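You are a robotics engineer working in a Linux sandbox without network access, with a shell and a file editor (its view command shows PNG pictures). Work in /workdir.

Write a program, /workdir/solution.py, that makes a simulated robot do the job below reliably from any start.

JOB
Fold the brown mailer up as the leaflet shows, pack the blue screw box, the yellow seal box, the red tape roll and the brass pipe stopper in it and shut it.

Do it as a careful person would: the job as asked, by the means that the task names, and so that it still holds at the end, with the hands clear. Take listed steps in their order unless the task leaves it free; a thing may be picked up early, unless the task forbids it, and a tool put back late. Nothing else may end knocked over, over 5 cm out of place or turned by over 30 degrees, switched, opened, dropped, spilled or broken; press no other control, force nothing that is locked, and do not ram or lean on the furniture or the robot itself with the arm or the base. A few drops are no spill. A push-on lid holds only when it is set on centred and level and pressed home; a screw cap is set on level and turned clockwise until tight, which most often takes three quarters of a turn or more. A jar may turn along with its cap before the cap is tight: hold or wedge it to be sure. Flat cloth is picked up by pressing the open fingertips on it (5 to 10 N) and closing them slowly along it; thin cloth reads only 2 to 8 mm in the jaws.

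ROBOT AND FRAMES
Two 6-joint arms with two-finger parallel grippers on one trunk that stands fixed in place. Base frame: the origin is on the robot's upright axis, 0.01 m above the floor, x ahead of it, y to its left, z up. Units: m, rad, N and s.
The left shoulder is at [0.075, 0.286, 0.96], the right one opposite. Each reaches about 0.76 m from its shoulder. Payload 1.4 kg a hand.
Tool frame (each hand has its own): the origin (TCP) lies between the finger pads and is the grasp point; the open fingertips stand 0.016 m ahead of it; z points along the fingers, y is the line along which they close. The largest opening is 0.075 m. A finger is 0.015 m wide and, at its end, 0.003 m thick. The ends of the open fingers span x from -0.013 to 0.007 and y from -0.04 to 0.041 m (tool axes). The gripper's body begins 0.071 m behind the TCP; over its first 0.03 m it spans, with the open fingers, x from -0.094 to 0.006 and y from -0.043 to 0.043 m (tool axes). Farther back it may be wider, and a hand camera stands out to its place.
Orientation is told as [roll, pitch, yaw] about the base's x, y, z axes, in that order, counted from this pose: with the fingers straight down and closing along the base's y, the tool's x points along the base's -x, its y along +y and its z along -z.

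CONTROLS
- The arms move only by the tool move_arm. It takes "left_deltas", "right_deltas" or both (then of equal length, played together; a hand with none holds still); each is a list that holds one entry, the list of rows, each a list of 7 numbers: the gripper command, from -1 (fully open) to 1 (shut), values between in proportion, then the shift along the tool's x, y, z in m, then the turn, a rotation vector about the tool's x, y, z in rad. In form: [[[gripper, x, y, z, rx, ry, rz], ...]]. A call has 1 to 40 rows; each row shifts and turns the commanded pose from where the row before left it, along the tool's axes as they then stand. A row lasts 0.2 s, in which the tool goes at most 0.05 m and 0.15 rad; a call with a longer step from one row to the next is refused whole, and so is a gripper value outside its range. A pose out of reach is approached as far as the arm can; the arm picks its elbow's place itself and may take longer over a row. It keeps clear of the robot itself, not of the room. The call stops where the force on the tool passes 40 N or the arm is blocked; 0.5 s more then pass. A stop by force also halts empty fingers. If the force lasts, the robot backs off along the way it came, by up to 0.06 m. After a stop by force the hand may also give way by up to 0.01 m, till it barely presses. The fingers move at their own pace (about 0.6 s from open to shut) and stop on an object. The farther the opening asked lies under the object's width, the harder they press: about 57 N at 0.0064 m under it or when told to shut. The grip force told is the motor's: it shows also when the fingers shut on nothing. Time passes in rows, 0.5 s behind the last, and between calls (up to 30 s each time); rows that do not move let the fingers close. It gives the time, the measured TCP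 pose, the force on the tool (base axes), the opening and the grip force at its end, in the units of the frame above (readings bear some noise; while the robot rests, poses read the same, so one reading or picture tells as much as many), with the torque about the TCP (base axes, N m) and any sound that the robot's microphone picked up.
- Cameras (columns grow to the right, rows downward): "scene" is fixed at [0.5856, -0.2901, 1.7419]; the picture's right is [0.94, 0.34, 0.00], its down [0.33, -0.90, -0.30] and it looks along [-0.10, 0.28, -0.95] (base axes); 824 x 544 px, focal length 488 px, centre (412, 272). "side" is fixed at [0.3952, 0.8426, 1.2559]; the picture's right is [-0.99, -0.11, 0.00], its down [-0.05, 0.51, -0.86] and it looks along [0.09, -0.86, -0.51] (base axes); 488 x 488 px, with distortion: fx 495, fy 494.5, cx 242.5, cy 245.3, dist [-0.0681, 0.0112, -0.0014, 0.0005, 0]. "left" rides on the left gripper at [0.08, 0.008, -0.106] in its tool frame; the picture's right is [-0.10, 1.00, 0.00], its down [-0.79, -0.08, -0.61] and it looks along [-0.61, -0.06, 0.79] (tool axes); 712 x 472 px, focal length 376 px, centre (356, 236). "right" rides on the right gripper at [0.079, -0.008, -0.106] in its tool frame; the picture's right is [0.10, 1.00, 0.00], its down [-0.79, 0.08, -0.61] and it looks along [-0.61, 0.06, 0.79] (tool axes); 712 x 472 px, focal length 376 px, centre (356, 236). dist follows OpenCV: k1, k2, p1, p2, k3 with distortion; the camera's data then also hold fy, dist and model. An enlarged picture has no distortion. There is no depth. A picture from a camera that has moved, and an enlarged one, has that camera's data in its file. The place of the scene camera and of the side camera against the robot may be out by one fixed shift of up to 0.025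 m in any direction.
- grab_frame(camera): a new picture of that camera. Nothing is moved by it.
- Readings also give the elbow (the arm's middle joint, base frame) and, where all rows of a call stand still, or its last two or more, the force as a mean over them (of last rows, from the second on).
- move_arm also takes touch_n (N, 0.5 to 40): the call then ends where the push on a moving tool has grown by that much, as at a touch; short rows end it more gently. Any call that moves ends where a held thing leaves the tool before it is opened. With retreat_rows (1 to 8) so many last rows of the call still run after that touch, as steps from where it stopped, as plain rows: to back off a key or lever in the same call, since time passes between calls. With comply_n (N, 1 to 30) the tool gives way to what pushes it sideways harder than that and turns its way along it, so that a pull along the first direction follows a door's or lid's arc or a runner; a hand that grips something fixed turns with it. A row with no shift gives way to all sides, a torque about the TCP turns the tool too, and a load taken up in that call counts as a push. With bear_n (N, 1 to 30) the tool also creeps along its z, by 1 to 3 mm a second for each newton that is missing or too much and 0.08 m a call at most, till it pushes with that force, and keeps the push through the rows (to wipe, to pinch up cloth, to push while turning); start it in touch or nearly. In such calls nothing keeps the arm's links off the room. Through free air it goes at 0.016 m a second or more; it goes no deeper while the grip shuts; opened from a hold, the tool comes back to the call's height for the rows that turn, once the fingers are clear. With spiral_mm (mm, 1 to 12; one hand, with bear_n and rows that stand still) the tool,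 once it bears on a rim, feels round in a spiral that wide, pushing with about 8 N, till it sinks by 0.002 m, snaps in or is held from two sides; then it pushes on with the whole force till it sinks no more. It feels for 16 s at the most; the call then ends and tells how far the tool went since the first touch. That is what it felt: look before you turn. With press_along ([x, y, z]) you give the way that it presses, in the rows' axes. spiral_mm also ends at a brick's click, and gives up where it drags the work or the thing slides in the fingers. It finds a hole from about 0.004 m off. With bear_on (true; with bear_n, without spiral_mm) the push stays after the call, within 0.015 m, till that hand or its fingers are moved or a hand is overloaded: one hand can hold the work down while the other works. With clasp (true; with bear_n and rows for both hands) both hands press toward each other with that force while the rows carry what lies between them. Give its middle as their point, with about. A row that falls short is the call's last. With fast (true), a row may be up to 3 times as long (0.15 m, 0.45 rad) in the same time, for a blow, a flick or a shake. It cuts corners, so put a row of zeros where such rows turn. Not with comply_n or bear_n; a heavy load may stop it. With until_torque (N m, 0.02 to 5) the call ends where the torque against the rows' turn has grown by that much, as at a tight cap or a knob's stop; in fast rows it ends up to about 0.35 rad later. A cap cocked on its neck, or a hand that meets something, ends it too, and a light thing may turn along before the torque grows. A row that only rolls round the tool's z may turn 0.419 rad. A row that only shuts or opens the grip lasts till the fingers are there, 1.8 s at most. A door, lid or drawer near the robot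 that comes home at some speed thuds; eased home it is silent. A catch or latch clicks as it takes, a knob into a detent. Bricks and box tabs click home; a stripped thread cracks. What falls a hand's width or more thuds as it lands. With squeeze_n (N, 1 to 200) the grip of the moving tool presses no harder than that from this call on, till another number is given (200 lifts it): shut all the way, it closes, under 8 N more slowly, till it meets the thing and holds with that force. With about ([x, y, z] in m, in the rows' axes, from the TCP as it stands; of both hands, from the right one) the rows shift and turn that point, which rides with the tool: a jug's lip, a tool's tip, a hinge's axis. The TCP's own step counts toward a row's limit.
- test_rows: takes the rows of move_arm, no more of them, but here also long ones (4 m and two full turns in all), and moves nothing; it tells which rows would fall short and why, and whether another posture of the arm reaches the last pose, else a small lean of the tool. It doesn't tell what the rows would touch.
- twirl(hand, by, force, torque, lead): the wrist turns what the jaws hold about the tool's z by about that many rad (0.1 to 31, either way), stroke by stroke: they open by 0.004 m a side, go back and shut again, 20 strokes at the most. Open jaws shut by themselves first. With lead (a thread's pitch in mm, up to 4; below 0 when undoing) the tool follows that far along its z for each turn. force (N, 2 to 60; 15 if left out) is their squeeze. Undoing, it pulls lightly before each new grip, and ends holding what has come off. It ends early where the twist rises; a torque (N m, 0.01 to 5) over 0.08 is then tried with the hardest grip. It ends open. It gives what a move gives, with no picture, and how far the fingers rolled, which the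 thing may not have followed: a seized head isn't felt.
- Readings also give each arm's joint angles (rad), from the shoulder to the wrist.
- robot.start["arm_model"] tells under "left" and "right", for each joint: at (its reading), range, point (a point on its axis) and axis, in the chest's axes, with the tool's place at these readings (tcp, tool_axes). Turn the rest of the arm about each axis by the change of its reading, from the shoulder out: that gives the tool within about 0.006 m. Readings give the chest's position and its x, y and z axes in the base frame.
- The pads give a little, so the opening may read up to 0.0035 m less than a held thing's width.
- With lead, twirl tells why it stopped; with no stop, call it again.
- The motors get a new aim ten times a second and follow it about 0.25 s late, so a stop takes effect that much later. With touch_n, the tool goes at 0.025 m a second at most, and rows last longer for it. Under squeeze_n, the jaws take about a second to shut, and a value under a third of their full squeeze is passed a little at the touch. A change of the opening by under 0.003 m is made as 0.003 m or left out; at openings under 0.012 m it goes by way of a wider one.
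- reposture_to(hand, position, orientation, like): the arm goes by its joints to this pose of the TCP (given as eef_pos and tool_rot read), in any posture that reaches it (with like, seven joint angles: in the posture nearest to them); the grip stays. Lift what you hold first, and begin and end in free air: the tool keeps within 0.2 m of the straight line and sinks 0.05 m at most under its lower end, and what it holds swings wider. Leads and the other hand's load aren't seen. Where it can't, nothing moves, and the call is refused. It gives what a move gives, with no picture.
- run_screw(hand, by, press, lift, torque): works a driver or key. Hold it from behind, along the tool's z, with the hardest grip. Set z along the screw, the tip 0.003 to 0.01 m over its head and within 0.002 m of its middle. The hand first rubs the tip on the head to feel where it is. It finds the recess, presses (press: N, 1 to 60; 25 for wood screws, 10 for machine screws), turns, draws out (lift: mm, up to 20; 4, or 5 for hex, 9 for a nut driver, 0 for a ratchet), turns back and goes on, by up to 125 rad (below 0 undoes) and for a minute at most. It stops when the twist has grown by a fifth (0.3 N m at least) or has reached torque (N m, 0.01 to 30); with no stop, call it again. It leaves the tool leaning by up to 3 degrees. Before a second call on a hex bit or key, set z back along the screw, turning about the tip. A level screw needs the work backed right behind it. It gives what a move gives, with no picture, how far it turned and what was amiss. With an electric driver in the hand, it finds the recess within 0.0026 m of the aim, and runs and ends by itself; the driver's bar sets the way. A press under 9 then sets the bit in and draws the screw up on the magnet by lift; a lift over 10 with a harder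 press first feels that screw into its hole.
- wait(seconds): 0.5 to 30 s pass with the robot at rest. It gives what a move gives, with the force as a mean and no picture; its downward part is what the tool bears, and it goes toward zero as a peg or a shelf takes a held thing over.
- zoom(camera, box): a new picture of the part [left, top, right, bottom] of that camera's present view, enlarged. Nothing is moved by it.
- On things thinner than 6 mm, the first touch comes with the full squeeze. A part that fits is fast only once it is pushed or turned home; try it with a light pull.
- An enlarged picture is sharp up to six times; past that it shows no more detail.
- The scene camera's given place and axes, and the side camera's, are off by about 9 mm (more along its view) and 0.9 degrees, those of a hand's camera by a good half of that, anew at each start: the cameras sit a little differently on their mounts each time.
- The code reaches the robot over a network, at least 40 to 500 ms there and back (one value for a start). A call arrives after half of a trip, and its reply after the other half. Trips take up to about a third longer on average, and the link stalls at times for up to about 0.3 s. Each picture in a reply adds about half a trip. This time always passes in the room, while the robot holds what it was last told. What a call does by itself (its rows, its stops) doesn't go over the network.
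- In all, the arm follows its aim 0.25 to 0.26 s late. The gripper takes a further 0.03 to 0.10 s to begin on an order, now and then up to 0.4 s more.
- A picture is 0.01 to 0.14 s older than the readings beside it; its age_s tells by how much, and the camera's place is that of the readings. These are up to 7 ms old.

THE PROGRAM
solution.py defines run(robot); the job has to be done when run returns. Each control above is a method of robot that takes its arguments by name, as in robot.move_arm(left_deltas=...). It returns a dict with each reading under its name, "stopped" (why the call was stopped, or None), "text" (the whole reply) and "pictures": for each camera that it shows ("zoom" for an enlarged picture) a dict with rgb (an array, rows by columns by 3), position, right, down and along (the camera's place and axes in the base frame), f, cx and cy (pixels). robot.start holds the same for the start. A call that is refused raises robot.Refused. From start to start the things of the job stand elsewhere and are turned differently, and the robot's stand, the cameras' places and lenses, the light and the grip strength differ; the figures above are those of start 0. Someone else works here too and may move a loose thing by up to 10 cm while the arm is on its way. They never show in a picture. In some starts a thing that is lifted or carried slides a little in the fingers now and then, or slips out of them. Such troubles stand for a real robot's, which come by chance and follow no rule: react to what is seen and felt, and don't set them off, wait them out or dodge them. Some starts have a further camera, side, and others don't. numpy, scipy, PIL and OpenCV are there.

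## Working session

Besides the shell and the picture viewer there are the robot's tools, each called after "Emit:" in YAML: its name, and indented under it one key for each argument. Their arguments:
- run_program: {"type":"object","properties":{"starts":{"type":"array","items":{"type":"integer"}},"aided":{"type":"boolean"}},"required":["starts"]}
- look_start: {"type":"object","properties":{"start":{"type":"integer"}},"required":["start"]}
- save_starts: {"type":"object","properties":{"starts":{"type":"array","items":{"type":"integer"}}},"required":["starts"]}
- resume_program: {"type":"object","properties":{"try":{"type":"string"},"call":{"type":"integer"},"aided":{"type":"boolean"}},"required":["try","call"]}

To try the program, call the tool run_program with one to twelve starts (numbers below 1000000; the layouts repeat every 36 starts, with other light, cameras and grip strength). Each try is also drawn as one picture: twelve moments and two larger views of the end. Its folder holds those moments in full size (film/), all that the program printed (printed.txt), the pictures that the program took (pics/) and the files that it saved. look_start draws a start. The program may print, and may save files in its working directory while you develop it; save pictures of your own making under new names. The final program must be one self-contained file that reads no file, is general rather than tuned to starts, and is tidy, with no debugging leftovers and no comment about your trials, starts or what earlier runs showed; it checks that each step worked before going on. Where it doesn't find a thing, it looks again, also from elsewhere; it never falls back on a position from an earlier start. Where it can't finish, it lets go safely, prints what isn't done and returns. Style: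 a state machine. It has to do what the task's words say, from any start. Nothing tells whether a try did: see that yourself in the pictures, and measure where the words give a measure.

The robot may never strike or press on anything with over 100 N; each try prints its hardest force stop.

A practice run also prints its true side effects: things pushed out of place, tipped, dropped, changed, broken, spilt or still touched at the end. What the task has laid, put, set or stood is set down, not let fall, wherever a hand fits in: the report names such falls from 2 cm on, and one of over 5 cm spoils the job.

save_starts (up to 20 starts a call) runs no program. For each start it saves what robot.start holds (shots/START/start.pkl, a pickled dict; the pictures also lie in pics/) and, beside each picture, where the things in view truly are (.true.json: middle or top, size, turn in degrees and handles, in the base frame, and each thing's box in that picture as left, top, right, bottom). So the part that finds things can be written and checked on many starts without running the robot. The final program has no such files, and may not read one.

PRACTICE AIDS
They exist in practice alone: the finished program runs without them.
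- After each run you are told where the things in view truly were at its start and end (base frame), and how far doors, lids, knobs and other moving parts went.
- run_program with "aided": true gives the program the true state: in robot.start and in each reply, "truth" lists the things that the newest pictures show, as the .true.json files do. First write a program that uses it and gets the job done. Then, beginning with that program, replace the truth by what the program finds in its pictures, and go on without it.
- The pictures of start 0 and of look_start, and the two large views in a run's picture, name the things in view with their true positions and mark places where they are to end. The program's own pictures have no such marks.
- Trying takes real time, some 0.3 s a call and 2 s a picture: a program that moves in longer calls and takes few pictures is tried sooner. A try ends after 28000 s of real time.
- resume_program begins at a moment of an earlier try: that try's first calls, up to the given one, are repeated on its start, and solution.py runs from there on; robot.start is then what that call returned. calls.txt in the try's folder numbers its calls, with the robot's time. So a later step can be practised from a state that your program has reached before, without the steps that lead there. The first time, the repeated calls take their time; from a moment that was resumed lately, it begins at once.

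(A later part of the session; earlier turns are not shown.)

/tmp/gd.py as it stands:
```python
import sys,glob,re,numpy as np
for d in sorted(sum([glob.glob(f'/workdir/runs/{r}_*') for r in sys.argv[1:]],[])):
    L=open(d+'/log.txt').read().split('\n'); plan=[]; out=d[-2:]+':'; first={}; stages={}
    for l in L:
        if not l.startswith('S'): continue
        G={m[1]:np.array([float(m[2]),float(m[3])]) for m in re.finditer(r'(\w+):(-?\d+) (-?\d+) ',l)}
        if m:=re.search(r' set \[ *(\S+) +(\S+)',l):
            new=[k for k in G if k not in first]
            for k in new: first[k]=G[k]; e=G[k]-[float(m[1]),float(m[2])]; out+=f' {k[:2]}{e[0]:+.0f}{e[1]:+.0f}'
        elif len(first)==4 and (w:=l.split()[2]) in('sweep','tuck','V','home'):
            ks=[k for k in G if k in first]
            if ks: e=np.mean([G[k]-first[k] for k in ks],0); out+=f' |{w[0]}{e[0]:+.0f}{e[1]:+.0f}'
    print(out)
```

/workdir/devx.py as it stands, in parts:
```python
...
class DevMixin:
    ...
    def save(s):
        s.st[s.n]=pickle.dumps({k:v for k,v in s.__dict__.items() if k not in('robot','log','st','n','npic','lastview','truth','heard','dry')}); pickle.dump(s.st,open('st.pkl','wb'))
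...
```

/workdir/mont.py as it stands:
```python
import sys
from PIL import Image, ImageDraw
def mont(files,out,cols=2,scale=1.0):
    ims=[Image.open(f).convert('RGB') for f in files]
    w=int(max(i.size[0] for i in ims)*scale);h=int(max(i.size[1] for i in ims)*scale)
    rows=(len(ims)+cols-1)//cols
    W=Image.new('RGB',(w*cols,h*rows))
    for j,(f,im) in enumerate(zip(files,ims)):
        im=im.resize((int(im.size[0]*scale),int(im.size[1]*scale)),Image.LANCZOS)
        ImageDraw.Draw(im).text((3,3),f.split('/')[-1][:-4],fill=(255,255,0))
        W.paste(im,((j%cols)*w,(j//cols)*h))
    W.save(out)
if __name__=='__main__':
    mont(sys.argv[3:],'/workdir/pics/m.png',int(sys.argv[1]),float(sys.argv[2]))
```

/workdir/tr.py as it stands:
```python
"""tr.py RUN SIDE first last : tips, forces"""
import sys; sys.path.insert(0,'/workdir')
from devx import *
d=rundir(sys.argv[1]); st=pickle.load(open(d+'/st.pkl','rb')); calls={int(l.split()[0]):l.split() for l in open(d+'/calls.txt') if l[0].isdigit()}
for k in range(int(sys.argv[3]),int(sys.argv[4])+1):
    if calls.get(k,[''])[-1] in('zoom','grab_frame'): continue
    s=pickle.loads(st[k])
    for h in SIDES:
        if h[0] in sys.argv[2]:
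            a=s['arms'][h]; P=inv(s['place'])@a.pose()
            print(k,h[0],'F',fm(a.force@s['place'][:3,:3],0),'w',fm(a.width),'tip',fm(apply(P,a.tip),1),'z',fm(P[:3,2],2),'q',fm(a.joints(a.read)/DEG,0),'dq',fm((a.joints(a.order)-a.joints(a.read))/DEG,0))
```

View /workdir/pics/m.png

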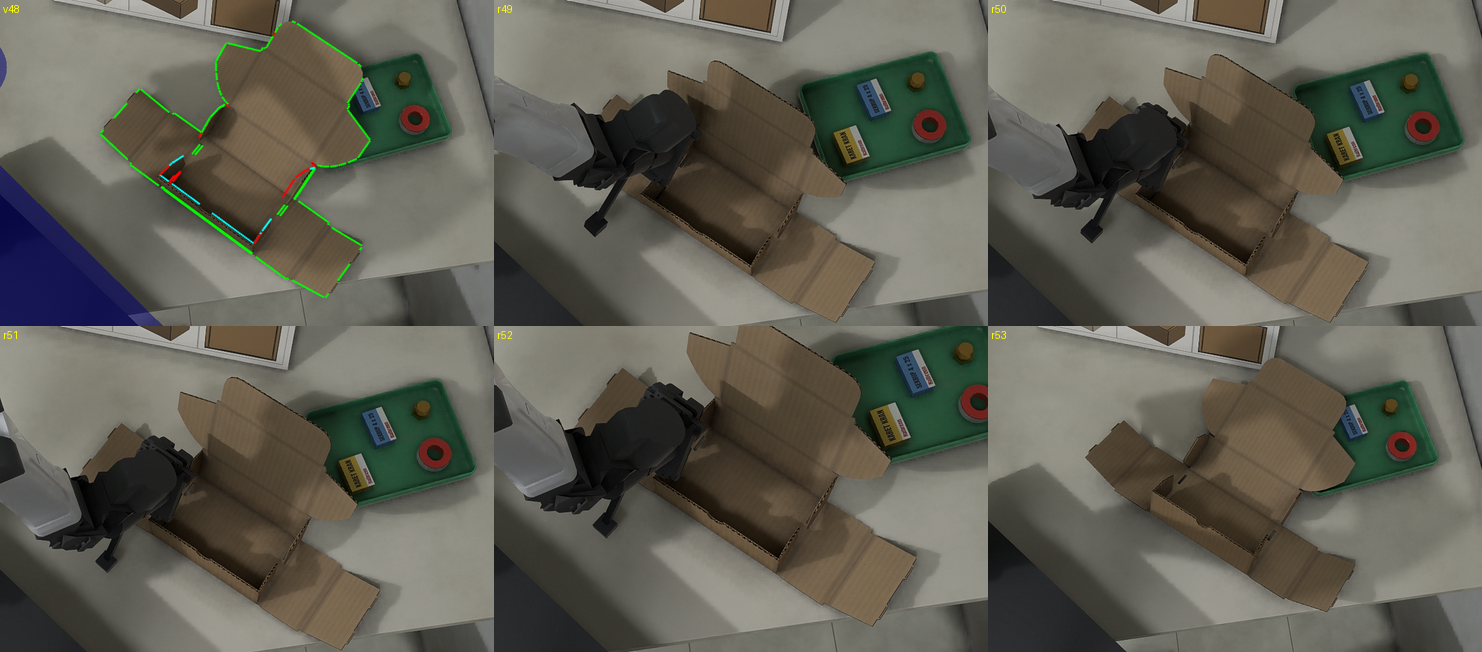

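```bash
cd /workdir && for s in 57 25 26 27 29 31 32 34; do n=$(grep '== .* lock_right_wall' runs/107_start$s/log.txt | head -1 | awk '{print $2}'); echo "-- $s $n"; ./sl 107_start$s lock_right_wall 7 160 | tail -5; python3 tr.py 107/$s l $((n+2)) $((n+8)); done 2>&1 | cut -c1-150
```

```text
-- 57 272
choose left -1 -47 -90 80 0 ease 0.23 | -1 45 93 30 | -1 30 165 0
V49 c277 0.89/339 d -1 -3 1 2 bw=87/37 | bw87 fw88 lbe88 lfe95 liw18 rbe97
S50 c284 raised bw87 lbe87 lfe95 riw12 row80 rwt-3 @16 9 -2 y-1 t0
  c289 STOP stopped in row 3 (right hand): the held thing left the tool; the commanded pose is now the measured one
S51 c292 roll lbe88 lfe94 riw123 rwt53 @15 10 -2 y-1 t0
274 l F -1 -0 -0 w 59.8 tip -91.5 46.0 92.8 z 0.01 0.25 -0.97 q 17 30 91 41 95 25 dq 0 1 -1 0 1 0
275 l F -1 1 1 w 2.1 tip -90.5 59.9 41.5 z 0.00 -0.15 -0.99 q 14 62 48 74 87 22 dq -0 1 -2 1 0 0
276 l F 2 4 14 w 2.1 tip -90.7 19.0 25.0 z 0.02 0.65 -0.76 q 24 20 136 -15 107 27 dq 0 2 -0 10 -1 -0
278 l F 3 3 13 w 2.1 tip -86.9 24.0 24.3 z 0.04 0.65 -0.76 q 24 20 136 -15 107 27 dq 0 2 -0 10 -1 -0
279 l F 2 4 13 w 2.1 tip -88.5 24.7 24.5 z 0.04 0.65 -0.76 q 24 20 136 -15 107 27 dq 0 2 -0 10 -1 -0
280 l F 1 2 16 w 2.1 tip -89.1 25.3 25.2 z 0.03 0.65 -0.76 q 24 20 136 -15 107 27 dq 0 2 -0 9 -1 -0
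-- 25 263
choose left -1 -47 -90 80 0 ease 0.31 | -1 45 93 30 | -1 30 165 0
V45 c268 0.79/274 d 0 0 0 0 bw=89/3 | fw87 lfe95 liw22
S46 c275 raised lfe95 riw14 row79 rwt-2 @8 6 0 y-1 t0
  c280 STOP stopped in row 3 (right hand): the held thing left the tool; the commanded pose is now the measured one
  c281 STOP stopped in row 13 (right hand): the held thing left the tool; the commanded pose is now the measured one
265 l F 0 -0 1 w 59.9 tip -89.6 42.2 88.8 z 0.00 0.25 -0.97 q 16 31 95 39 93 21 dq -0 -0 -1 1 0 -0
266 l F -1 -1 1 w 2.0 tip -90.6 57.2 38.1 z -0.00 -0.05 -1.00 q 12 55 66 60 87 18 dq -0 0 -1 1 0 0
267 l F -0 -2 18 w 2.0 tip -90.0 29.5 27.9 z 0.01 0.68 -0.74 q 22 25 136 -20 105 21 dq 0 1 0 12 -2 1
269 l F 0 -1 18 w 2.0 tip -89.4 30.1 28.5 z 0.01 0.68 -0.73 q 22 25 136 -20 105 21 dq 0 1 0 12 -2 1
270 l F 0 -1 18 w 2.0 tip -89.6 29.6 28.1 z 0.01 0.68 -0.74 q 22 25 136 -20 105 21 dq 0 1 0 12 -2 1
271 l F 1 -1 16 w 2.0 tip -89.4 29.7 28.0 z 0.01 0.68 -0.74 q 22 25 136 -20 105 21 dq 0 1 0 12 -2 1
-- 26 292
choose left -1 -47 -90 80 0 ease 0.33 | -1 45 93 30 | -1 30 165 0
V49 c297 0.75/243 d 3 -1 0 1 bw=89/2 | fw87 lfe95 liw23
S50 c304 raised lfe95 riw11 row80 rwt-3 @-4 6 2 y1 t0
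  c309 STOP stopped in row 3 (right hand): the held thing left the tool; the commanded pose is now the measured one
S51 c312 roll lfe95 riw123 rwt52 @-5 6 1 y2 t0
294 l F -1 -2 0 w 60.0 tip -88.1 43.0 93.0 z -0.00 0.26 -0.97 q 15 31 95 41 95 20 dq -0 1 -1 0 -0 -0
295 l F -1 -1 -1 w 2.1 tip -89.2 57.6 40.8 z -0.01 -0.07 -1.00 q 12 56 63 64 88 17 dq -1 0 -1 0 -1 -0
296 l F 2 4 12 w 2.1 tip -85.7 28.1 29.7 z 0.01 0.68 -0.74 q 22 24 136 -17 108 21 dq -1 1 1 11 -3 -0
298 l F 2 3 13 w 2.1 tip -88.2 29.8 29.4 z 0.02 0.68 -0.74 q 22 24 136 -17 108 21 dq -1 1 1 11 -3 -0
299 l F 2 1 12 w 2.1 tip -88.8 27.3 27.7 z 0.02 0.67 -0.74 q 22 24 136 -17 108 21 dq -1 1 0 11 -3 -0
300 l F 1 1 15 w 2.1 tip -88.9 29.5 29.2 z 0.01 0.68 -0.74 q 22 24 136 -17 108 21 dq -1 1 1 11 -3 -0
-- 27 285
choose left -1 -47 -90 80 0 ease 0.31 | -1 45 93 30 | -1 30 165 0
V48 c290 0.85/343 d 2 -0 1 0 bw=88/31 | fw87 lfe95 liw23 rbe100
S49 c297 raised lfe95 riw10 row82 rwt-3 @10 6 -1 y-2 t0
S50 c304 roll lfe95 riw123 rwt53 @10 7 -1 y-2 t0
  c307 heard click, click
287 l F 1 0 1 w 59.7 tip -85.4 48.5 94.5 z 0.00 0.26 -0.97 q 19 32 89 42 95 20 dq -0 -1 1 -1 -0 -0
288 l F 1 1 1 w 2.3 tip -86.2 62.3 40.9 z -0.00 -0.09 -1.00 q 15 60 54 68 87 17 dq -0 -1 1 -1 -0 0
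289 l F 1 -5 23 w 2.3 tip -86.7 27.9 31.1 z 0.01 0.67 -0.74 q 25 23 133 -15 107 21 dq -0 1 1 10 -3 -0
291 l F 1 -4 22 w 2.3 tip -88.3 28.6 31.3 z 0.01 0.67 -0.74 q 25 23 133 -15 107 21 dq -0 1 1 10 -2 -0
292 l F -0 -4 22 w 2.3 tip -89.2 28.2 30.5 z 0.01 0.67 -0.74 q 25 23 133 -15 107 21 dq -0 1 1 10 -2 -0
293 l F -1 -3 21 w 2.3 tip -89.2 28.8 30.9 z 0.01 0.67 -0.74 q 25 23 133 -15 107 21 dq -0 1 1 10 -2 0
-- 29 265
choose left -1 -43 -90 80 0 ease 0.21 | -1 42 93 30 | -1 30 165 0
V45 c270 0.89/350 d 1 1 1 1 bw=89/3 | fw88 lbe88 lfe95 liw22 rbe100
S46 c277 raised lfe95 riw11 row81 rwt-3 @5 5 -2 y-1 t0
S47 c284 roll lfe95 riw124 rwt50 @4 6 -3 y-1 t0
S48 c289 press 10 18 [-11.4 -61.   69.5] [ -0.1  -0.7 -13.8] lfe95 riw116 rwt64 @4 6 -3 y-1 t0
267 l F -0 -0 -0 w 59.7 tip -91.1 50.4 90.5 z 0.00 0.26 -0.97 q 17 31 92 41 97 20 dq 0 0 -1 1 0 0
268 l F 0 0 -0 w 2.2 tip -90.1 65.5 39.1 z 0.00 -0.10 -1.00 q 14 60 55 69 90 17 dq 0 0 -0 0 -0 0
269 l F 0 -2 19 w 1.9 tip -89.3 30.3 30.1 z 0.02 0.73 -0.68 q 25 22 140 -25 111 21 dq 0 1 0 13 -2 0
271 l F 1 -2 20 w 1.9 tip -89.3 30.2 29.2 z 0.02 0.73 -0.68 q 25 22 140 -25 111 21 dq 0 1 0 13 -2 0
272 l F -0 -2 20 w 1.9 tip -89.7 30.3 29.3 z 0.02 0.73 -0.68 q 25 22 140 -25 111 21 dq 0 1 0 13 -2 0
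273 l F 0 -4 22 w 1.9 tip -89.3 30.9 30.6 z 0.02 0.73 -0.68 q 25 22 140 -25 111 21 dq 0 1 0 13 -2 0
-- 31 280
choose left -1 -47 -90 80 0 ease 0.28 | -1 45 93 30 | -1 30 165 0
V52 c285 0.80/229 d 1 -1 0 1 bw=88/0 | fw88 lfe95 liw24 rbe98
S53 c292 raised lfe95 riw12 row81 rwt-3 @4 14 -3 y-0 t0
  c296 STOP stopped in row 40 (right hand): the held thing left the tool; the commanded pose is now the measured one
S54 c299 roll lbe87 lfe95 riw125 rwt50 @3 14 -3 y1 t0
282 l F -1 1 -0 w 60.1 tip -90.3 48.4 91.4 z -0.00 0.25 -0.97 q 12 28 94 42 93 21 dq -0 -0 -0 -0 0 -0
283 l F -1 -1 -0 w 2.2 tip -90.6 61.2 39.0 z -0.00 -0.15 -0.99 q 9 60 54 72 86 18 dq -0 -0 0 0 0 -0
284 l F -1 0 16 w 2.2 tip -88.6 28.1 27.4 z 0.01 0.67 -0.74 q 19 18 138 -16 104 23 dq -0 1 1 11 -2 -1
286 l F 2 -0 16 w 2.2 tip -87.0 30.3 26.8 z 0.03 0.67 -0.74 q 18 18 138 -16 104 23 dq -0 1 1 11 -2 -1
287 l F 0 -0 16 w 2.2 tip -88.2 30.5 26.8 z 0.03 0.67 -0.74 q 18 18 138 -16 104 23 dq -0 1 1 11 -2 -1
288 l F 1 -0 17 w 2.2 tip -87.4 30.9 27.1 z 0.03 0.67 -0.74 q 18 18 138 -16 104 23 dq -0 1 1 11 -2 -1
-- 32 373
bring 373 128 -85 -> 395 100 -90 0.18
tow 1 left 0 0.57
V59 c381 0.89/555 d 2 -2 1 0 | fw87 lfe94 liw19
choose left -1 -47 -90 80 0 ease 0.17 | -1 45 93 30 | -1 30 165 0
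V60 c385 0.89/296 d 0 -1 -1 1 bw=87/3 | bw88 fw87 lbe88 lfe94 liw19 rbe102
375 l F -0 -1 1 w 43.5 tip -57.2 -59.9 95.9 z -0.00 -0.02 -1.00 q 33 13 116 53 89 -51 dq -0 1 -1 0 0 -0
376 l F -1 -0 0 w 2.7 tip -57.7 -58.4 42.0 z -0.00 -0.02 -1.00 q 33 20 122 41 89 -51 dq -0 1 -1 -0 0 0
377 l F -2 -2 2 w 2.7 tip -35.0 -37.3 41.8 z -0.01 -0.03 -1.00 q 34 25 114 44 90 -55 dq -0 1 -1 -1 -0 -0
378 l F -1 -2 2 w 2.7 tip -29.9 -32.3 41.9 z -0.01 -0.03 -1.00 q 34 27 112 45 90 -55 dq -0 1 -1 -1 -0 -0
379 l F 0 0 0 w 44.0 tip -54.7 -58.0 95.6 z 0.00 -0.02 -1.00 q 34 20 108 55 89 -55 dq -0 1 -1 0 0 0
380 l F 0 -0 -0 w 75.1 tip -321.7 -232.9 215.0 z -0.21 0.09 -0.97 q -65 -37 129 77 90 79 dq 0 -1 1 0 -0 1
-- 34 296
choose left -1 -47 -90 80 0 ease 0.20 | -1 45 93 30 | -1 30 165 0
V58 c301 0.96/322 d 0 0 1 1 bw=89/41 | lfe95 liw23 rbe100
S59 c308 raised lfe95 riw10 row82 rwt-3 @-4 8 -3 y-1 t0
  c312 STOP stopped in row 40 (right hand): the held thing left the tool; the commanded pose is now the measured one
S60 c315 roll lfe95 riw124 rwt51 @-5 10 -3 y0 t0
298 l F 1 1 0 w 59.7 tip -87.0 50.1 95.8 z 0.00 0.25 -0.97 q 15 30 91 45 96 20 dq -0 -0 1 -1 0 -0
299 l F -1 3 2 w 2.0 tip -90.2 64.7 41.7 z -0.00 -0.16 -0.99 q 11 62 49 77 88 16 dq -0 -0 0 -0 -0 -0
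300 l F 1 -0 15 w 2.0 tip -88.0 25.6 29.4 z 0.01 0.66 -0.75 q 22 19 136 -12 109 21 dq -0 1 1 9 -2 -0
302 l F 1 1 15 w 2.0 tip -86.7 28.2 29.8 z 0.02 0.67 -0.75 q 22 19 136 -12 109 21 dq -0 1 1 9 -2 -0
303 l F -1 1 16 w 2.0 tip -89.1 28.2 29.4 z 0.01 0.67 -0.75 q 22 19 136 -12 109 21 dq -0 1 1 9 -2 -0
304 l F 1 1 16 w 2.0 tip -88.0 28.7 29.7 z 0.02 0.67 -0.74 q 22 19 136 -13 109 21 dq -0 1 1 10 -2 -0
```

```bash
cd /workdir && cat > /tmp/c.py <<'E'
import sys
from PIL import Image
ims=[Image.open(f).crop(tuple(map(int,sys.argv[1].split(',')))) for f in sys.argv[3:]]
s=float(sys.argv[2]); ims=[i.resize((int(i.width*s),int(i.height*s)),Image.LANCZOS) for i in ims]
o=Image.new('RGB',(sum(i.width for i in ims),ims[0].height)); x=0
for i in ims: o.paste(i.point(lambda v:min(255,int((v/255)**.7*300))),(x,0)); x+=i.width
o.save('/workdir/pics/m.png')
E
python3 /tmp/c.py 180,90,600,500 1.7 runs/107_start35/r49.png runs/107_start35/r51.png
```

```text
(no output)
```

View /workdir/pics/m.png

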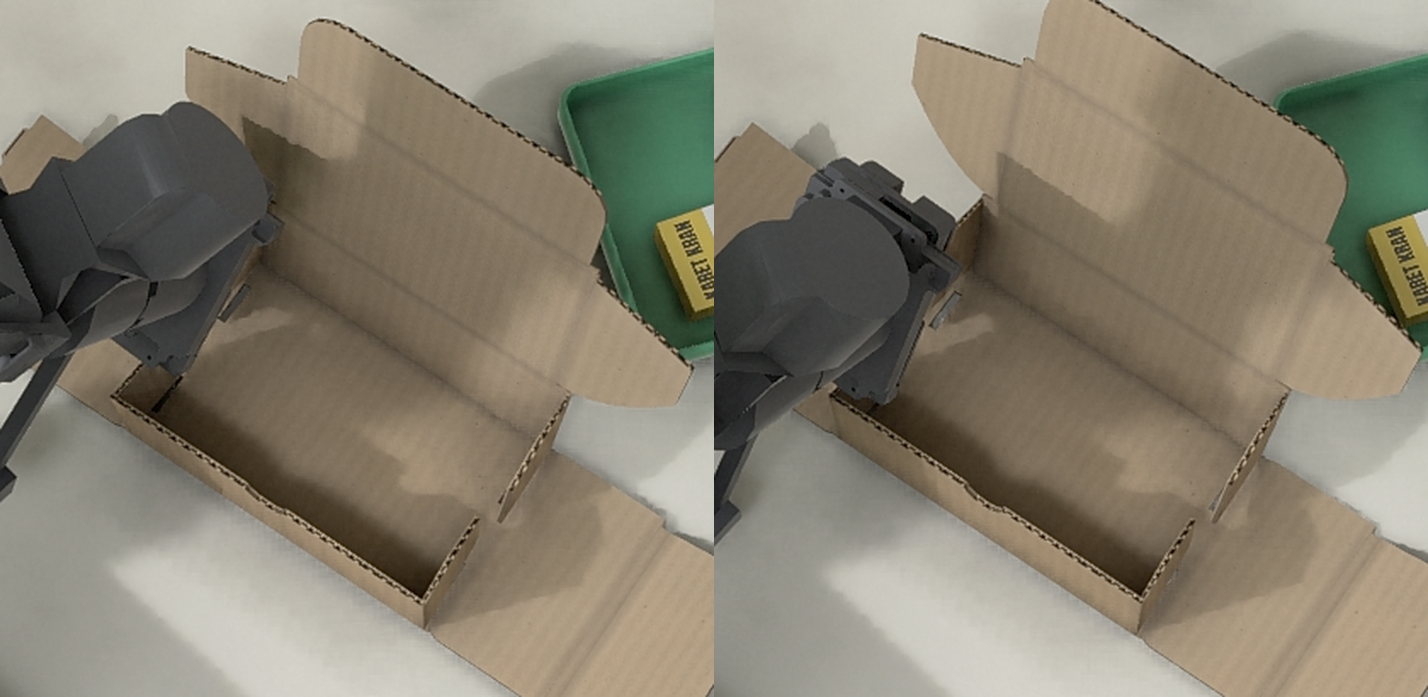

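```bash
cd /workdir; cat src/30_mailer.py | head -90; for s in 32 34 26 31; do echo "-- $s"; grep -B5 -A3 '^!!' runs/107_start$s/log.txt | cut -c1-170; done
```

```text
# ---------------------------------------------------------------- the mailer
# Its frame lies in the middle of the base: x toward the right wall, y toward the lid, z up.

CARD = 2.8
SIGN = {'left': -1, 'right': 1}


@dataclass
class Panel:
    parent: str
    pivot: tuple        # a point on the crease
    outward: tuple      # from the crease across the panel, as the blank lies flat
    outline: list       # counterclockwise


def mirrored(outline):
    return [(-x, y) for x, y in reversed(outline)]


def cut_panels():
    def whole(half):
        return half + mirrored(half)
    panels = {
        'base': Panel('', (0, 0), (0, 1), whole([(93.2, -56.5), (93.2, 56.5)])),
        'front wall': Panel('base', (0, -56.5), (0, -1),
                            whole([(4, -110.8), (8, -113.5), (11, -120.7), (90, -120.7), (90, -56.5)])),
        'back wall': Panel('base', (0, 56.5), (0, 1), whole([(90, 56.5), (90, 121.5)])),
        'lid': Panel('back wall', (0, 121.5), (0, 1), whole([(82, 121.5), (82, 231.3)])),
        'tuck': Panel('lid', (0, 231.3), (0, 1),
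                      whole([(77.3, 231.3), (77.3, 269), (75.7, 277), (71.4, 283.4), (65, 287.8), (57, 289.3)]))}
    ear = [(90, 59.5), (138, 59.5), (142, 63.5), (142, 102.7), (117.8, 116.8), (90, 118.7)]
    right = {
        'front ear': ('front wall', (90, -80), [(x, -y) for x, y in reversed(ear)]),
        'back ear': ('back wall', (90, 80), ear),
        'outer wall': ('base', (93.2, 0),
                       [(93.2, -56.5), (97, -57.7), (158.2, -57.7), (158.2, 57.7), (97, 57.7), (93.2, 56.5)]),
        'wall top': ('{} outer wall', (158.2, 0), [(158.2, -53.7), (165.2, -53.5), (165.2, 53.5), (158.2, 53.7)]),
        'inner wall': ('{} wall top', (165.2, 0), [(165.2, -53.5), (227, -50.7), (227, 50.7), (165.2, 53.5)]),
        'wing': ('lid', (82, 187), [(82, 123.7), (91, 125), (100, 128.5), (109.5, 135), (119, 144),
                                    (128.5, 156), (137.7, 170.5), (137.7, 204.5), (82, 224)])}
    for (side, k), (name, (parent, (x, y), outline)) in product(SIGN.items(), right.items()):
        panels[f'{side} {name}'] = Panel(parent.format(side), (k * x, y), (k, 0),
                                         outline if k > 0 else mirrored(outline))
    return panels


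PANELS = cut_panels()
NAMES = list(PANELS)
SLOTS = [[(x, y), (x, y + 23.6), (x + 4.7, y + 23.6), (x + 4.7, y)] for x in (-88.7, 84) for y in (-41.3, 17.7)]


def draw_plan():
    """The number of the panel at each half millimetre of the flat blank, or -1."""
    plan = np.full((1200, 1200), -1, np.int16)
    for number, outline in [*enumerate(panel.outline for panel in PANELS.values()), *product([-1], SLOTS)]:
        cv2.fillPoly(plan, [np.round(np.array(outline) * 2 + 600).astype(np.int32)], number)
    return plan


PLAN = draw_plan()


def panel_at(points):
    column, row = np.moveaxis(np.clip(np.round(points[..., :2] * 2 + 600), 0, 1199).astype(int), -1, 0)
    return PLAN[row, column]


def sample_edges():
    """Points along the rims of all panels: panel number, place, outward direction, cut or crease."""
    rows = []
    for number, outline in [*enumerate(panel.outline for panel in PANELS.values()), *product([0], SLOTS)]:
        corners = np.c_[outline, np.zeros(len(outline))]
        for a, b in zip(corners, np.roll(corners, -1, 0)):
            along = unit(b - a)
            if norm(b - a) > 8:
                rows += [(number, *a + along * s, *cross(along, Z)) for s in np.arange(2, norm(b - a) - 1.5, 3)]
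    rows = np.array(rows)
    rows = rows[(abs(rows[:, 1]) < 226) | (abs(abs(rows[:, 2]) - 29.5) > 13)]       # leave the tabs out
    return rows[:, 0].astype(int), rows[:, 1:4], rows[:, 4:], panel_at(rows[:, 1:4] + rows[:, 4:]) < 0


EDGE_PANEL, EDGE_POINT, EDGE_OUT, EDGE_CUT = sample_edges()


def panel_frames(angles):
    """What takes each panel from its place in the flat blank to where these fold angles put it."""
    frames = {'': np.eye(4)}
    for name, panel in PANELS.items():
        x, y = panel.outward
        fold = turn(abs(x), (y - x) * angles.get(name, 0) * DEG, (*panel.pivot, 0))
-- 32
 lag -12 -2 22 | 9 7 22 |
 lag -9 -2 21 | 7 4 21 |
V33 c255 0.96/454 d 1 5 0 -2 | fw26 lbe94 liw19
choose left -1 -7 55 -56 0 ease 0.18
  c256 travel err 0.7 -1.3 -4.7 0.4 0.3 -0.1
!! 259 the left hand does not hold what it should
   at stand_flaps stand bend pinch expect
S34 c260 failed fw47 lbe94 low3 rbe26 riw23 @-12 6 2 y4 t3
== 263 stand_flaps
V35 c264 0.96/457 d -5 23 0 5 fw=27/52 | fw28 lbe94 liw19
choose left -1 0 55 -56 0 ease 0.24
  c265 travel err 0.4 -1.7 -4.9 0.3 0.1 -0.1
!! 268 the left hand does not hold what it should
   at stand_flaps stand bend pinch expect
S36 c269 failed fw48 lbe94 lfe-3 low2 rbe26 riw23 @-10 5 1 y4 t2
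  c272 travel err 1.7 0.3 -3.7 -0.3 -0.6 -0.1
== 272 stand_flaps
V37 c273 0.95/451 d -5 19 -0 5 fw=27/50 | fw28 lbe94 liw19
choose left -1 0 55 -56 0 ease 0.32
  c278 STOP stopped in row 12 (left hand): the force on the tool passed its limit at 40 N (the readings are from after the
!! 278 stopped in row 12 (left hand): the force on the tool passed its limit at 40 N (the readings are from after the stop); the commanded pose is now the measured one
   at stand_flaps stand bend _told move move move send send
S38 c279 failed fw107 lbe94 lfe-48 rbe26 riw22 @-4 -4 -2 y3 t0
== 282 stand_flaps
-- 34
V39 c225 0.78/128 d 0 1 1 -0 fw=81/0 | fw88 lbe95 lfe-12 rbe100 rfe-12 riw23
V40 c227 0.88/493 d 0 -0 -1 0 | fw88 lbe95 lfe-12 liw24
choose left -1 28 30 -56 0 ease 0.29
S41 c234 bent fw148 lbe95 lfe-27 rbe100 rfe-27 riw23 @3 9 -1 y0 t0
V42 c236 0.77/128 d 2 -0 1 -1 fw=81/0 | fw88 lbe95 lfe-13 rbe100 rfe-13 riw23
!! 236 the front wall does not stay up
   at stand_flaps stand
S43 c237 failed fw88 lbe95 lfe-13 rbe100 rfe-13 riw23 @2 11 -2 y1 t0
== 240 stand_flaps
-- 26
== 338 lock_left_wall
  c339 travel err 0.7 -4.6 -4.9 -0.8 -2.0 0.9
V58 c341 0.88/386 d -8 1 0 1 | fw88 lfe95 liw23
choose right -1 39 93 10 0 ease 0.31 | 1 -45 -93 30 | 1 -30 -165 0
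  c342 travel err 3.1 2.6 0.4 -0.6 0.9 -0.2
!! 347 the left hand does not hold what it should
   at lock_left_wall lock_wall raise_side pinch expect
S59 c349 failed lfe95 liw18 @-7 5 1 y0 t0
== 355 lock_left_wall
-- 31
V21 c162 0.74/147 d -5 -2 -0 -1 rbe=26/28 | rbe26 riw23
V22 c165 0.98/584 d -3 0 2 0 | lbe21 liw24
choose left -1 0 -30 -56 0 ease 0.31
V23 c167 0.94/149 d -1 -1 1 -0 | lbe21 liw24
  c172 STOP stopped in row 12 (left hand): the force on the tool passed its limit at 40 N (the readings are from after the
!! 172 stopped in row 12 (left hand): the force on the tool passed its limit at 40 N (the readings are from after the stop); the commanded pose is now the measured one
   at lift_edges stand lift _told move move move send send
S24 c173 failed fw13 lbe22 liw24 @10 10 -3 y-0 t0
  c176 travel err 3.7 -3.6 13.0 1.9 2.6 0.5
```

```bash
cd /workdir && python3 /tmp/gd.py 107; for s in 13 19; do echo "-- $s"; grep -B4 -A2 '^!!' runs/104_start$s/log.txt | cut -c1-170; done
```

```text
25: bl+0+1 ye-2+3 re-2+4 br-2-0 |s-0-0 |t-0-1 |s-0-0 |V+0-0 |h+0-1
26: bl+2+5 ye+1-4 re+0-4 br-0-0 |s+0+0 |t+0+0 |s-0-1 |V-0+0 |h-0-2
27: bl-2+0 ye-3+1 re-2+2 br-4+2 |s-0-0 |t+0+0 |s+0-0 |V+0-0 |h-0-2
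29: bl+0+1 ye-1+1 re+1-2 br+0+5 |s-0+2 |t-0+1 |s-1+1 |V-1+1 |h-2+1
31: bl+0+4 ye+0+3 re+0+4 br-0+10 |s+0+0 |t+1+1 |s-0+0 |V+0+1 |h+0+2
32: bl-1+2 ye-1+2 re+1+2 br+0-3 |s+0-0 |t+1+0 |s+1+0 |V+0+1 |h-1-0
34: bl+1+4 ye-1+4 re+2+8 br+2-0 |s+0+0 |t+0-0 |s+0+1 |V+0+1 |h-0-0
35:
57: bl+1+2 ye+1+4 re+0+4 br-0+1 |s-0-1 |t-1+0 |s-1+0 |V-1+0 |h-2-1
-- 13
  c303 head pan, tilt [0.08, 1.07]
  c304 head pan, tilt [0.08, 1.07]
  c305 head pan, tilt [0.08, 1.07]
  c306 head pan, tilt [0.08, 1.07]
!! 306 the left hand does not hold what it should
   at lock_left_wall lock_wall raise_side pinch expect
S51 c307 failed fw88 liw18 lwt-2 riw88 rwt93 @5 2 -0 y-1 t0
-- 19
V33 c205 0.75/121 d 1 -3 -0 0 fw=81/0 | fw87 lbe96 lfe-10 rbe98 rfe-10 riw20
V34 c207 0.91/508 d 0 1 -0 -0 | fw87 lbe96 lfe-10 liw18
choose left -1 35 30 -56 0 ease 0.14
  c208 travel err -1.3 -3.8 -3.2 0.2 0.1 0.1
!! 211 the left hand does not hold what it should
   at stand_flaps stand bend pinch expect
S35 c212 failed fw101 lbe96 lfe-10 rbe98 rfe-10 riw21 @4 9 1 y3 t0
```

```bash
cd /workdir && python3 tr.py 107/32 l 256 259; python3 tr.py 107/32 l 265 268; python3 tr.py 107/32 l 274 278; ./sl 107_start32 stand_flaps 70 150 | sed -n '40,62p'; echo; python3 tr.py 107/26 lr 342 348; grep -A8 '== 355' runs/107_start26/log.txt | cut -c1-150;  python3 tr.py 107/26 l 358 364
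```

```text
256 l F 1 -0 -0 w 47.0 tip 55.6 -115.4 54.5 z -0.12 0.33 -0.93 q 46 44 84 69 105 29 dq -0 0 1 -1 1 -0
257 l F -1 1 -0 w 37.0 tip 54.1 -100.2 17.8 z -0.13 0.34 -0.93 q 44 47 89 62 105 27 dq -0 0 1 -1 1 -0
258 l F -1 -3 -2 w 10.0 tip 54.6 -79.7 40.2 z -0.13 0.33 -0.94 q 41 42 91 63 106 26 dq -0 -0 1 -2 0 -3
259 l F -1 -4 -2 w 8.9 tip 54.3 -79.6 40.4 z -0.13 0.33 -0.93 q 41 42 91 63 106 27 dq -0 -0 1 -2 0 -3
265 l F 1 -0 1 w 45.9 tip 55.5 -115.3 55.2 z 0.00 0.34 -0.94 q 43 37 94 60 108 29 dq -0 0 1 -1 0 -0
266 l F -1 1 1 w 35.9 tip 55.0 -100.2 19.6 z -0.01 0.34 -0.94 q 41 40 99 52 108 27 dq -0 0 1 -1 1 -0
267 l F -1 -2 -2 w 8.9 tip 57.7 -80.7 38.9 z 0.00 0.33 -0.94 q 38 36 101 53 108 26 dq -0 -1 1 -1 0 -2
268 l F -2 -2 -2 w 8.1 tip 56.2 -79.5 39.5 z -0.01 0.33 -0.94 q 37 36 100 54 108 26 dq -0 -1 1 -2 0 -3
274 l F -0 1 1 w 45.9 tip 55.4 -113.1 52.5 z -0.01 0.34 -0.94 q 38 37 95 60 107 30 dq 0 -0 1 -1 1 -0
275 l F 1 -0 0 w 35.9 tip 57.5 -102.8 17.2 z -0.01 0.34 -0.94 q 37 40 99 53 108 28 dq -0 -0 2 -2 0 -1
276 l F -1 -1 -3 w 8.6 tip 60.0 -79.9 39.7 z 0.01 0.32 -0.95 q 33 35 101 53 108 26 dq -0 -0 1 -1 0 -2
277 l F 1 -2 -0 w 6.5 tip 60.7 -77.0 41.2 z 0.01 0.34 -0.94 q 33 35 101 53 108 26 dq -0 -0 1 -1 -0 -3
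278 l F -1 0 1 w 2.4 tip 59.6 -39.1 44.7 z 0.01 -0.29 -0.96 q 9 28 111 43 73 1 dq 0 0 0 0 0 0
S43 c302 bent fw86 lbe94 rbe172 rfe-11 riw22 @-14 -2 -3 y-0 t0
V44 c304 0.88/195 d -6 2 -1 -0 rbe=103/29 | fw86 lbe94 rbe103 rfe-11 riw22
== 304 crease_back_wall
V45 c307 0.92/524 d -0 -2 0 0 | fw86 lbe94 lfe-17 liw19
bring 314 280 -5 -> 345 254 -8 0.10
tow 1 left 0 0.47
V46 c315 0.94/557 d 2 -1 0 0 | fw84 lbe94 lfe-17 liw19
choose left -1 -47 -90 80 0 ease 0.09
V47 c323 0.90/557 d 1 4 -1 1 bw=44/13 | bw44 lfe-17 liw19
== 323 turn_front_ears
V48 c324 0.90/562 d 0 -0 0 0 | bw44 lfe-17 liw19
bring 349 256 -7 -> 375 132 -84 1.00
tow 1 left 0 0.42
V49 c332 0.86/547 d 8 5 1 -1 | bw38 fw81 lfe-24 liw19
tow 1 left 0 0.46
V50 c339 0.82/469 d 3 -0 1 0 | fw84 lfe-24 liw19
V51 c340 0.82/471 d 0 0 -0 0 | fw84 lfe-24 liw19
choose left 1 -90 -90 -59 23 ease 0.15 | 1 20 125 5
S52 c349 swung fw88 lfe160 rbe102 rfe-11 riw22 @1 -7 -3 y-0 t0
V53 c351 0.81/289 d -2 -0 -2 -0 lfe=96/13 | fw87 lfe94 rbe102 rfe-11 riw22
V54 c355 0.91/571 d 2 -0 2 -0 | fw87 lfe94 liw19
choose right -1 100 90 -58 23 ease 0.17 | 1 -40 -125 5
S55 c366 swung lfe94 liw19 rbe102 rfe160 @2 -8 -3 y-0 t0

342 l F -0 0 -0 w 75.0 tip -344.0 -213.4 226.4 z -0.19 0.06 -0.98 q -61 -36 127 79 93 83 dq 0 0 -0 -0 -0 0
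342 r F 0 -1 -0 w 49.9 tip 86.8 7.2 95.5 z -0.01 0.62 -0.79 q 45 32 97 16 110 35 dq -0 -0 0 -1 1 -0
343 l F 0 -0 -1 w 75.0 tip -343.8 -213.9 226.2 z -0.19 0.06 -0.98 q -61 -36 127 79 93 83 dq 0 0 -0 -0 -0 0
343 r F -1 -1 20 w 8.9 tip 84.3 7.8 37.5 z -0.02 0.63 -0.78 q 45 39 103 5 110 35 dq -0 1 1 8 -2 -0
344 l F 1 -1 1 w 43.0 tip -221.8 -1.6 53.3 z 0.37 0.50 -0.78 q -20 14 139 -1 61 1 dq 0 1 -1 0 0 -0
344 r F -1 -0 20 w 8.9 tip 84.2 8.0 37.3 z -0.02 0.63 -0.78 q 45 39 103 5 110 35 dq -0 1 1 8 -2 -0
345 l F 0 -1 0 w 33.0 tip -205.4 0.7 18.1 z 0.37 0.51 -0.78 q -17 22 141 -13 63 4 dq 0 1 -0 0 0 -0
345 r F 0 0 20 w 8.9 tip 85.5 9.2 37.6 z -0.02 0.63 -0.78 q 45 39 103 5 110 35 dq -0 1 1 8 -2 -0
346 l F -0 0 -1 w 0.0 tip -185.6 -5.9 36.4 z 0.36 0.48 -0.80 q -12 16 142 -8 66 8 dq -0 0 -0 0 0 -0
346 r F -0 -1 19 w 8.9 tip 85.2 6.7 36.0 z -0.02 0.63 -0.78 q 45 39 103 5 110 35 dq -0 1 1 8 -2 -0
347 l F -1 1 0 w 0.0 tip -185.7 -5.5 36.6 z 0.36 0.48 -0.80 q -12 16 142 -8 66 8 dq -0 0 -0 0 0 -0
347 r F 0 -0 20 w 8.9 tip 85.3 9.0 37.5 z -0.02 0.63 -0.78 q 45 39 103 5 110 35 dq -0 1 1 8 -2 -0
== 355 lock_left_wall
V60 c356 0.90/400 d -5 -0 -0 1 low=1/31 liw=15/56 | fw88 lfe95 liw18
choose right -1 39 93 10 0 ease 0.31 | 1 -45 -93 30 | 1 -25 -165 0
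  c357 travel err 4.0 2.3 -0.2 -0.5 0.7 -0.1
S61 c365 raised liw5 low84 lwt-4 @-7 5 4 y1 t2
S62 c372 roll liw125 lwt49 @-4 7 1 y-0 t0
S63 c377 press 10 18 [-8.3 55.8 69.7] [ -1.3   1.1 -12.2] liw120 lwt59 @-4 6 1 y-0 t0
S64 c380 press 10 24 [-9.4 55.2 69.4] [ -1.9   2.4 -16.4] liw112 lwt67 @-4 6 1 y-0 t0
S65 c383 press 10 27 [-9.2 56.  68.3] [ -1.2   1.1 -19.4] liw106 lwt73 @-4 6 1 y-0 t0
358 l F -0 1 -1 w 75.0 tip -337.5 -211.8 220.6 z -0.16 0.10 -0.98 q -65 -38 130 78 90 80 dq 0 -0 0 -0 0 0
359 l F -1 -1 0 w 42.0 tip -227.7 -1.0 39.8 z 0.38 0.42 -0.82 q -22 20 133 5 61 -2 dq 0 0 -0 0 0 -1
360 l F -0 -1 0 w 31.9 tip -211.6 -0.1 10.3 z 0.39 0.42 -0.82 q -19 25 135 -4 62 0 dq -0 -0 0 -0 0 -0
361 l F -1 -0 1 w 2.4 tip -189.9 -0.6 44.4 z 0.37 0.42 -0.83 q -14 17 136 2 65 5 dq -0 0 -0 1 0 -0
362 l F 0 2 2 w 2.1 tip -188.5 0.1 45.1 z 0.37 0.43 -0.83 q -14 17 136 2 65 5 dq -0 0 -0 1 0 -0
363 l F -2 -0 -3 w 2.1 tip -105.6 -1.5 121.8 z 0.03 0.42 -0.91 q 15 9 119 28 97 22 dq -0 0 -0 -1 -1 -0
```

```bash
cd /workdir && python3 mont.py 3 0.6 runs/107_start32/{v33,r34,r36,r38}.png runs/107_start26/{v58,r59}.png
```

```text
(no output)
```

View /workdir/pics/m.png

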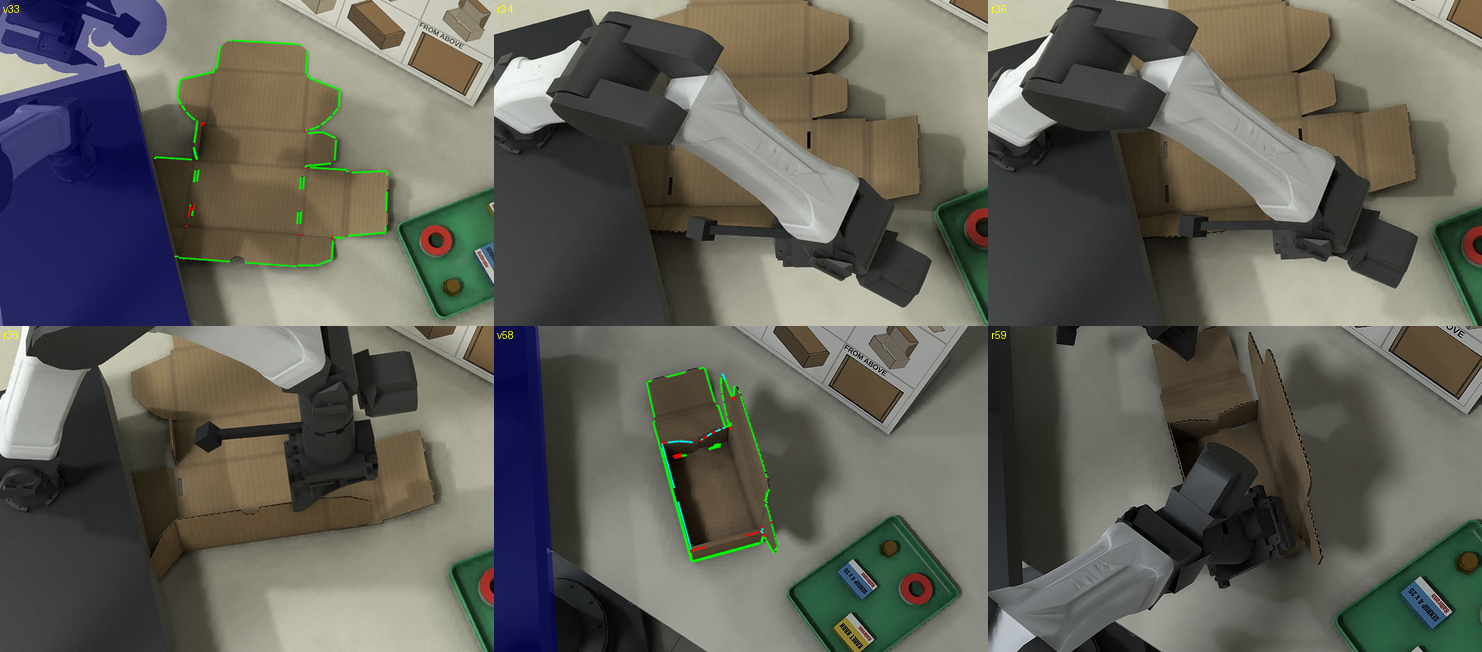

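```bash
cd /workdir && cat tr.py; for r in 104/13 104/14 104/15 104/18 104/19 107/25 107/27 107/29 107/31 107/32 107/34 107/57; do d=runs/${r%/*}_start${r#*/}; n=$(grep '== .* lock_left_wall' $d/log.txt | head -1 | awk '{print $2}'); echo "-- $r $n"; python3 tr.py $r lr $((n+2)) $((n+14)) | awk '($2=="r" && $8<12 && !a++) || ($2=="l" && $8<36 && b++<2)'; done 2>&1 | cut -c1-90
```

```text
"""tr.py RUN SIDE first last : tips, forces"""
import sys; sys.path.insert(0,'/workdir')
from devx import *
d=rundir(sys.argv[1]); st=pickle.load(open(d+'/st.pkl','rb')); calls={int(l.split()[0]):l.split() for l in open(d+'/calls.txt') if l[0].isdigit()}
for k in range(int(sys.argv[3]),int(sys.argv[4])+1):
    if calls.get(k,[''])[-1] in('zoom','grab_frame'): continue
    s=pickle.loads(st[k])
    for h in SIDES:
        if h[0] in sys.argv[2]:
            a=s['arms'][h]; P=inv(s['place'])@a.pose()
            print(k,h[0],'F',fm(a.force@s['place'][:3,:3],0),'w',fm(a.width),'tip',fm(apply(P,a.tip),1),'z',fm(P[:3,2],2),'q',fm(a.joints(a.read)/DEG,0),'dq',fm((a.joints(a.order)-a.joints(a.read))/DEG,0))
-- 104/13 297
302 r F 0 -3 20 w 8.9 tip 86.8 6.6 35.7 z -0.01 0.62 -0.78 q 44 39 101 7 109 28 dq -0 1 1 
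304 l F -3 -1 1 w 34.4 tip -216.9 2.2 13.1 z 0.33 0.43 -0.84 q -15 21 139 -6 67 8 dq 0 1 0
305 l F -0 -0 -0 w 0.0 tip -186.9 -3.8 37.4 z 0.37 0.41 -0.83 q -10 16 139 -1 68 12 dq -0 
-- 104/14 299
304 r F 0 -2 22 w 8.7 tip 87.2 10.4 41.3 z -0.01 0.64 -0.77 q 43 38 102 8 112 30 dq -0 2 0
306 l F 0 0 1 w 34.0 tip -208.0 -0.2 12.6 z 0.39 0.42 -0.82 q -14 23 137 -7 64 6 dq -0 0 -
307 l F 0 -2 0 w 2.6 tip -186.5 -0.8 42.5 z 0.38 0.42 -0.83 q -9 16 136 -1 66 11 dq -0 0 0
-- 104/15 319
324 r F 0 -2 21 w 9.0 tip 89.0 14.3 41.6 z -0.00 0.64 -0.77 q 44 39 100 10 110 31 dq 0 1 1
326 l F 1 -0 1 w 34.9 tip -210.1 1.1 12.2 z 0.39 0.42 -0.82 q -17 24 133 0 62 2 dq 0 0 0 -
327 l F -1 -1 0 w 2.6 tip -187.9 0.4 42.8 z 0.39 0.43 -0.82 q -12 18 133 5 64 7 dq 1 0 0 1
-- 104/18 331
336 r F 1 -0 24 w 8.7 tip 86.5 9.0 37.7 z -0.01 0.63 -0.78 q 48 39 99 11 112 33 dq -0 1 1 
338 l F 0 0 1 w 35.1 tip -206.9 1.3 12.5 z 0.39 0.43 -0.81 q -20 22 136 2 62 -3 dq -0 0 -0
339 l F -1 1 1 w 2.3 tip -186.8 1.0 41.9 z 0.38 0.43 -0.82 q -16 15 135 7 64 1 dq -0 0 -0 
-- 104/19 309
314 r F 1 -5 25 w 8.6 tip 86.9 10.9 42.5 z -0.01 0.64 -0.77 q 46 38 102 4 110 25 dq -0 2 1
316 l F -0 0 0 w 34.9 tip -209.5 -2.6 11.7 z 0.38 0.42 -0.82 q -17 20 140 -4 65 8 dq -0 1 
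317 l F 0 -0 1 w 2.5 tip -184.7 -3.2 41.1 z 0.38 0.42 -0.82 q -12 14 139 2 68 12 dq -0 0 -
-- 107/25 307
312 r F -0 0 22 w 8.8 tip 86.7 8.0 37.9 z -0.02 0.62 -0.78 q 45 40 101 9 112 35 dq 0 2 0 8
314 l F -0 0 0 w 34.9 tip -205.3 2.4 15.5 z 0.37 0.51 -0.78 q -16 23 141 -15 61 5 dq -0 0 
315 l F -1 1 1 w 2.5 tip -186.8 2.4 40.7 z 0.35 0.51 -0.78 q -12 16 141 -11 64 9 dq 0 0 0 
-- 107/27 328
333 r F 1 -3 21 w 8.7 tip 87.5 10.3 39.9 z -0.00 0.63 -0.77 q 43 37 103 11 113 34 dq -0 1 
335 l F -0 -0 1 w 33.8 tip -206.7 0.0 14.8 z 0.36 0.50 -0.78 q -11 22 138 -13 64 5 dq -0 1
336 l F 0 2 -0 w 2.3 tip -184.9 1.0 39.4 z 0.36 0.51 -0.79 q -7 16 138 -9 66 9 dq -0 0 0 2
-- 107/29 308
313 r F -0 -1 21 w 8.6 tip 87.5 11.4 43.8 z -0.01 0.64 -0.77 q 44 38 101 10 111 32 dq -0 2
315 l F -0 -1 1 w 35.1 tip -205.3 -1.4 13.0 z 0.37 0.50 -0.79 q -13 21 141 -13 67 7 dq -0 
316 l F -1 3 -0 w 2.4 tip -185.4 0.6 38.8 z 0.35 0.50 -0.79 q -8 14 141 -8 70 11 dq -0 0 -
-- 107/31 329
334 r F -0 -1 22 w 8.8 tip 85.7 11.9 42.6 z -0.02 0.64 -0.77 q 46 38 99 9 110 31 dq -0 2 1
336 l F 0 -0 1 w 34.1 tip -206.8 0.0 13.9 z 0.37 0.50 -0.78 q -20 17 143 -11 62 6 dq 0 -0 
337 l F 2 3 -1 w 2.4 tip -182.8 -1.3 39.6 z 0.37 0.50 -0.78 q -15 10 143 -6 64 12 dq 0 0 -
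-- 107/32 422
427 r F 1 -0 23 w 8.9 tip 88.4 10.0 39.3 z -0.01 0.63 -0.78 q 50 35 106 14 118 39 dq -0 1 
429 l F 0 -0 1 w 35.1 tip -207.8 1.8 12.5 z 0.39 0.43 -0.82 q -17 23 134 5 60 -4 dq -0 0 -
430 l F -0 -2 0 w 2.4 tip -187.7 -0.1 42.1 z 0.37 0.42 -0.83 q -13 16 134 10 63 1 dq 0 0 0
-- 107/34 352
357 r F -1 -2 21 w 8.6 tip 87.4 13.6 43.9 z -0.01 0.64 -0.77 q 46 36 100 8 112 31 dq 0 2 1
359 l F 0 -0 1 w 33.9 tip -205.9 1.6 16.1 z 0.37 0.50 -0.78 q -17 18 141 -9 64 4 dq 0 0 0 
360 l F -1 1 0 w 2.3 tip -185.9 2.4 40.9 z 0.36 0.51 -0.78 q -12 12 141 -5 67 9 dq 0 -0 0 
-- 107/57 312
317 r F 1 -0 21 w 8.7 tip 89.4 9.8 37.1 z -0.01 0.63 -0.78 q 43 37 102 10 112 30 dq 0 1 1 
319 l F -1 1 2 w 35.0 tip -212.7 -4.9 8.7 z 0.38 0.40 -0.83 q -14 21 136 -2 64 7 dq 0 -0 0
320 l F 1 0 1 w 2.5 tip -185.4 -6.7 39.3 z 0.39 0.39 -0.84 q -10 14 135 4 66 12 dq 0 -1 1 
```

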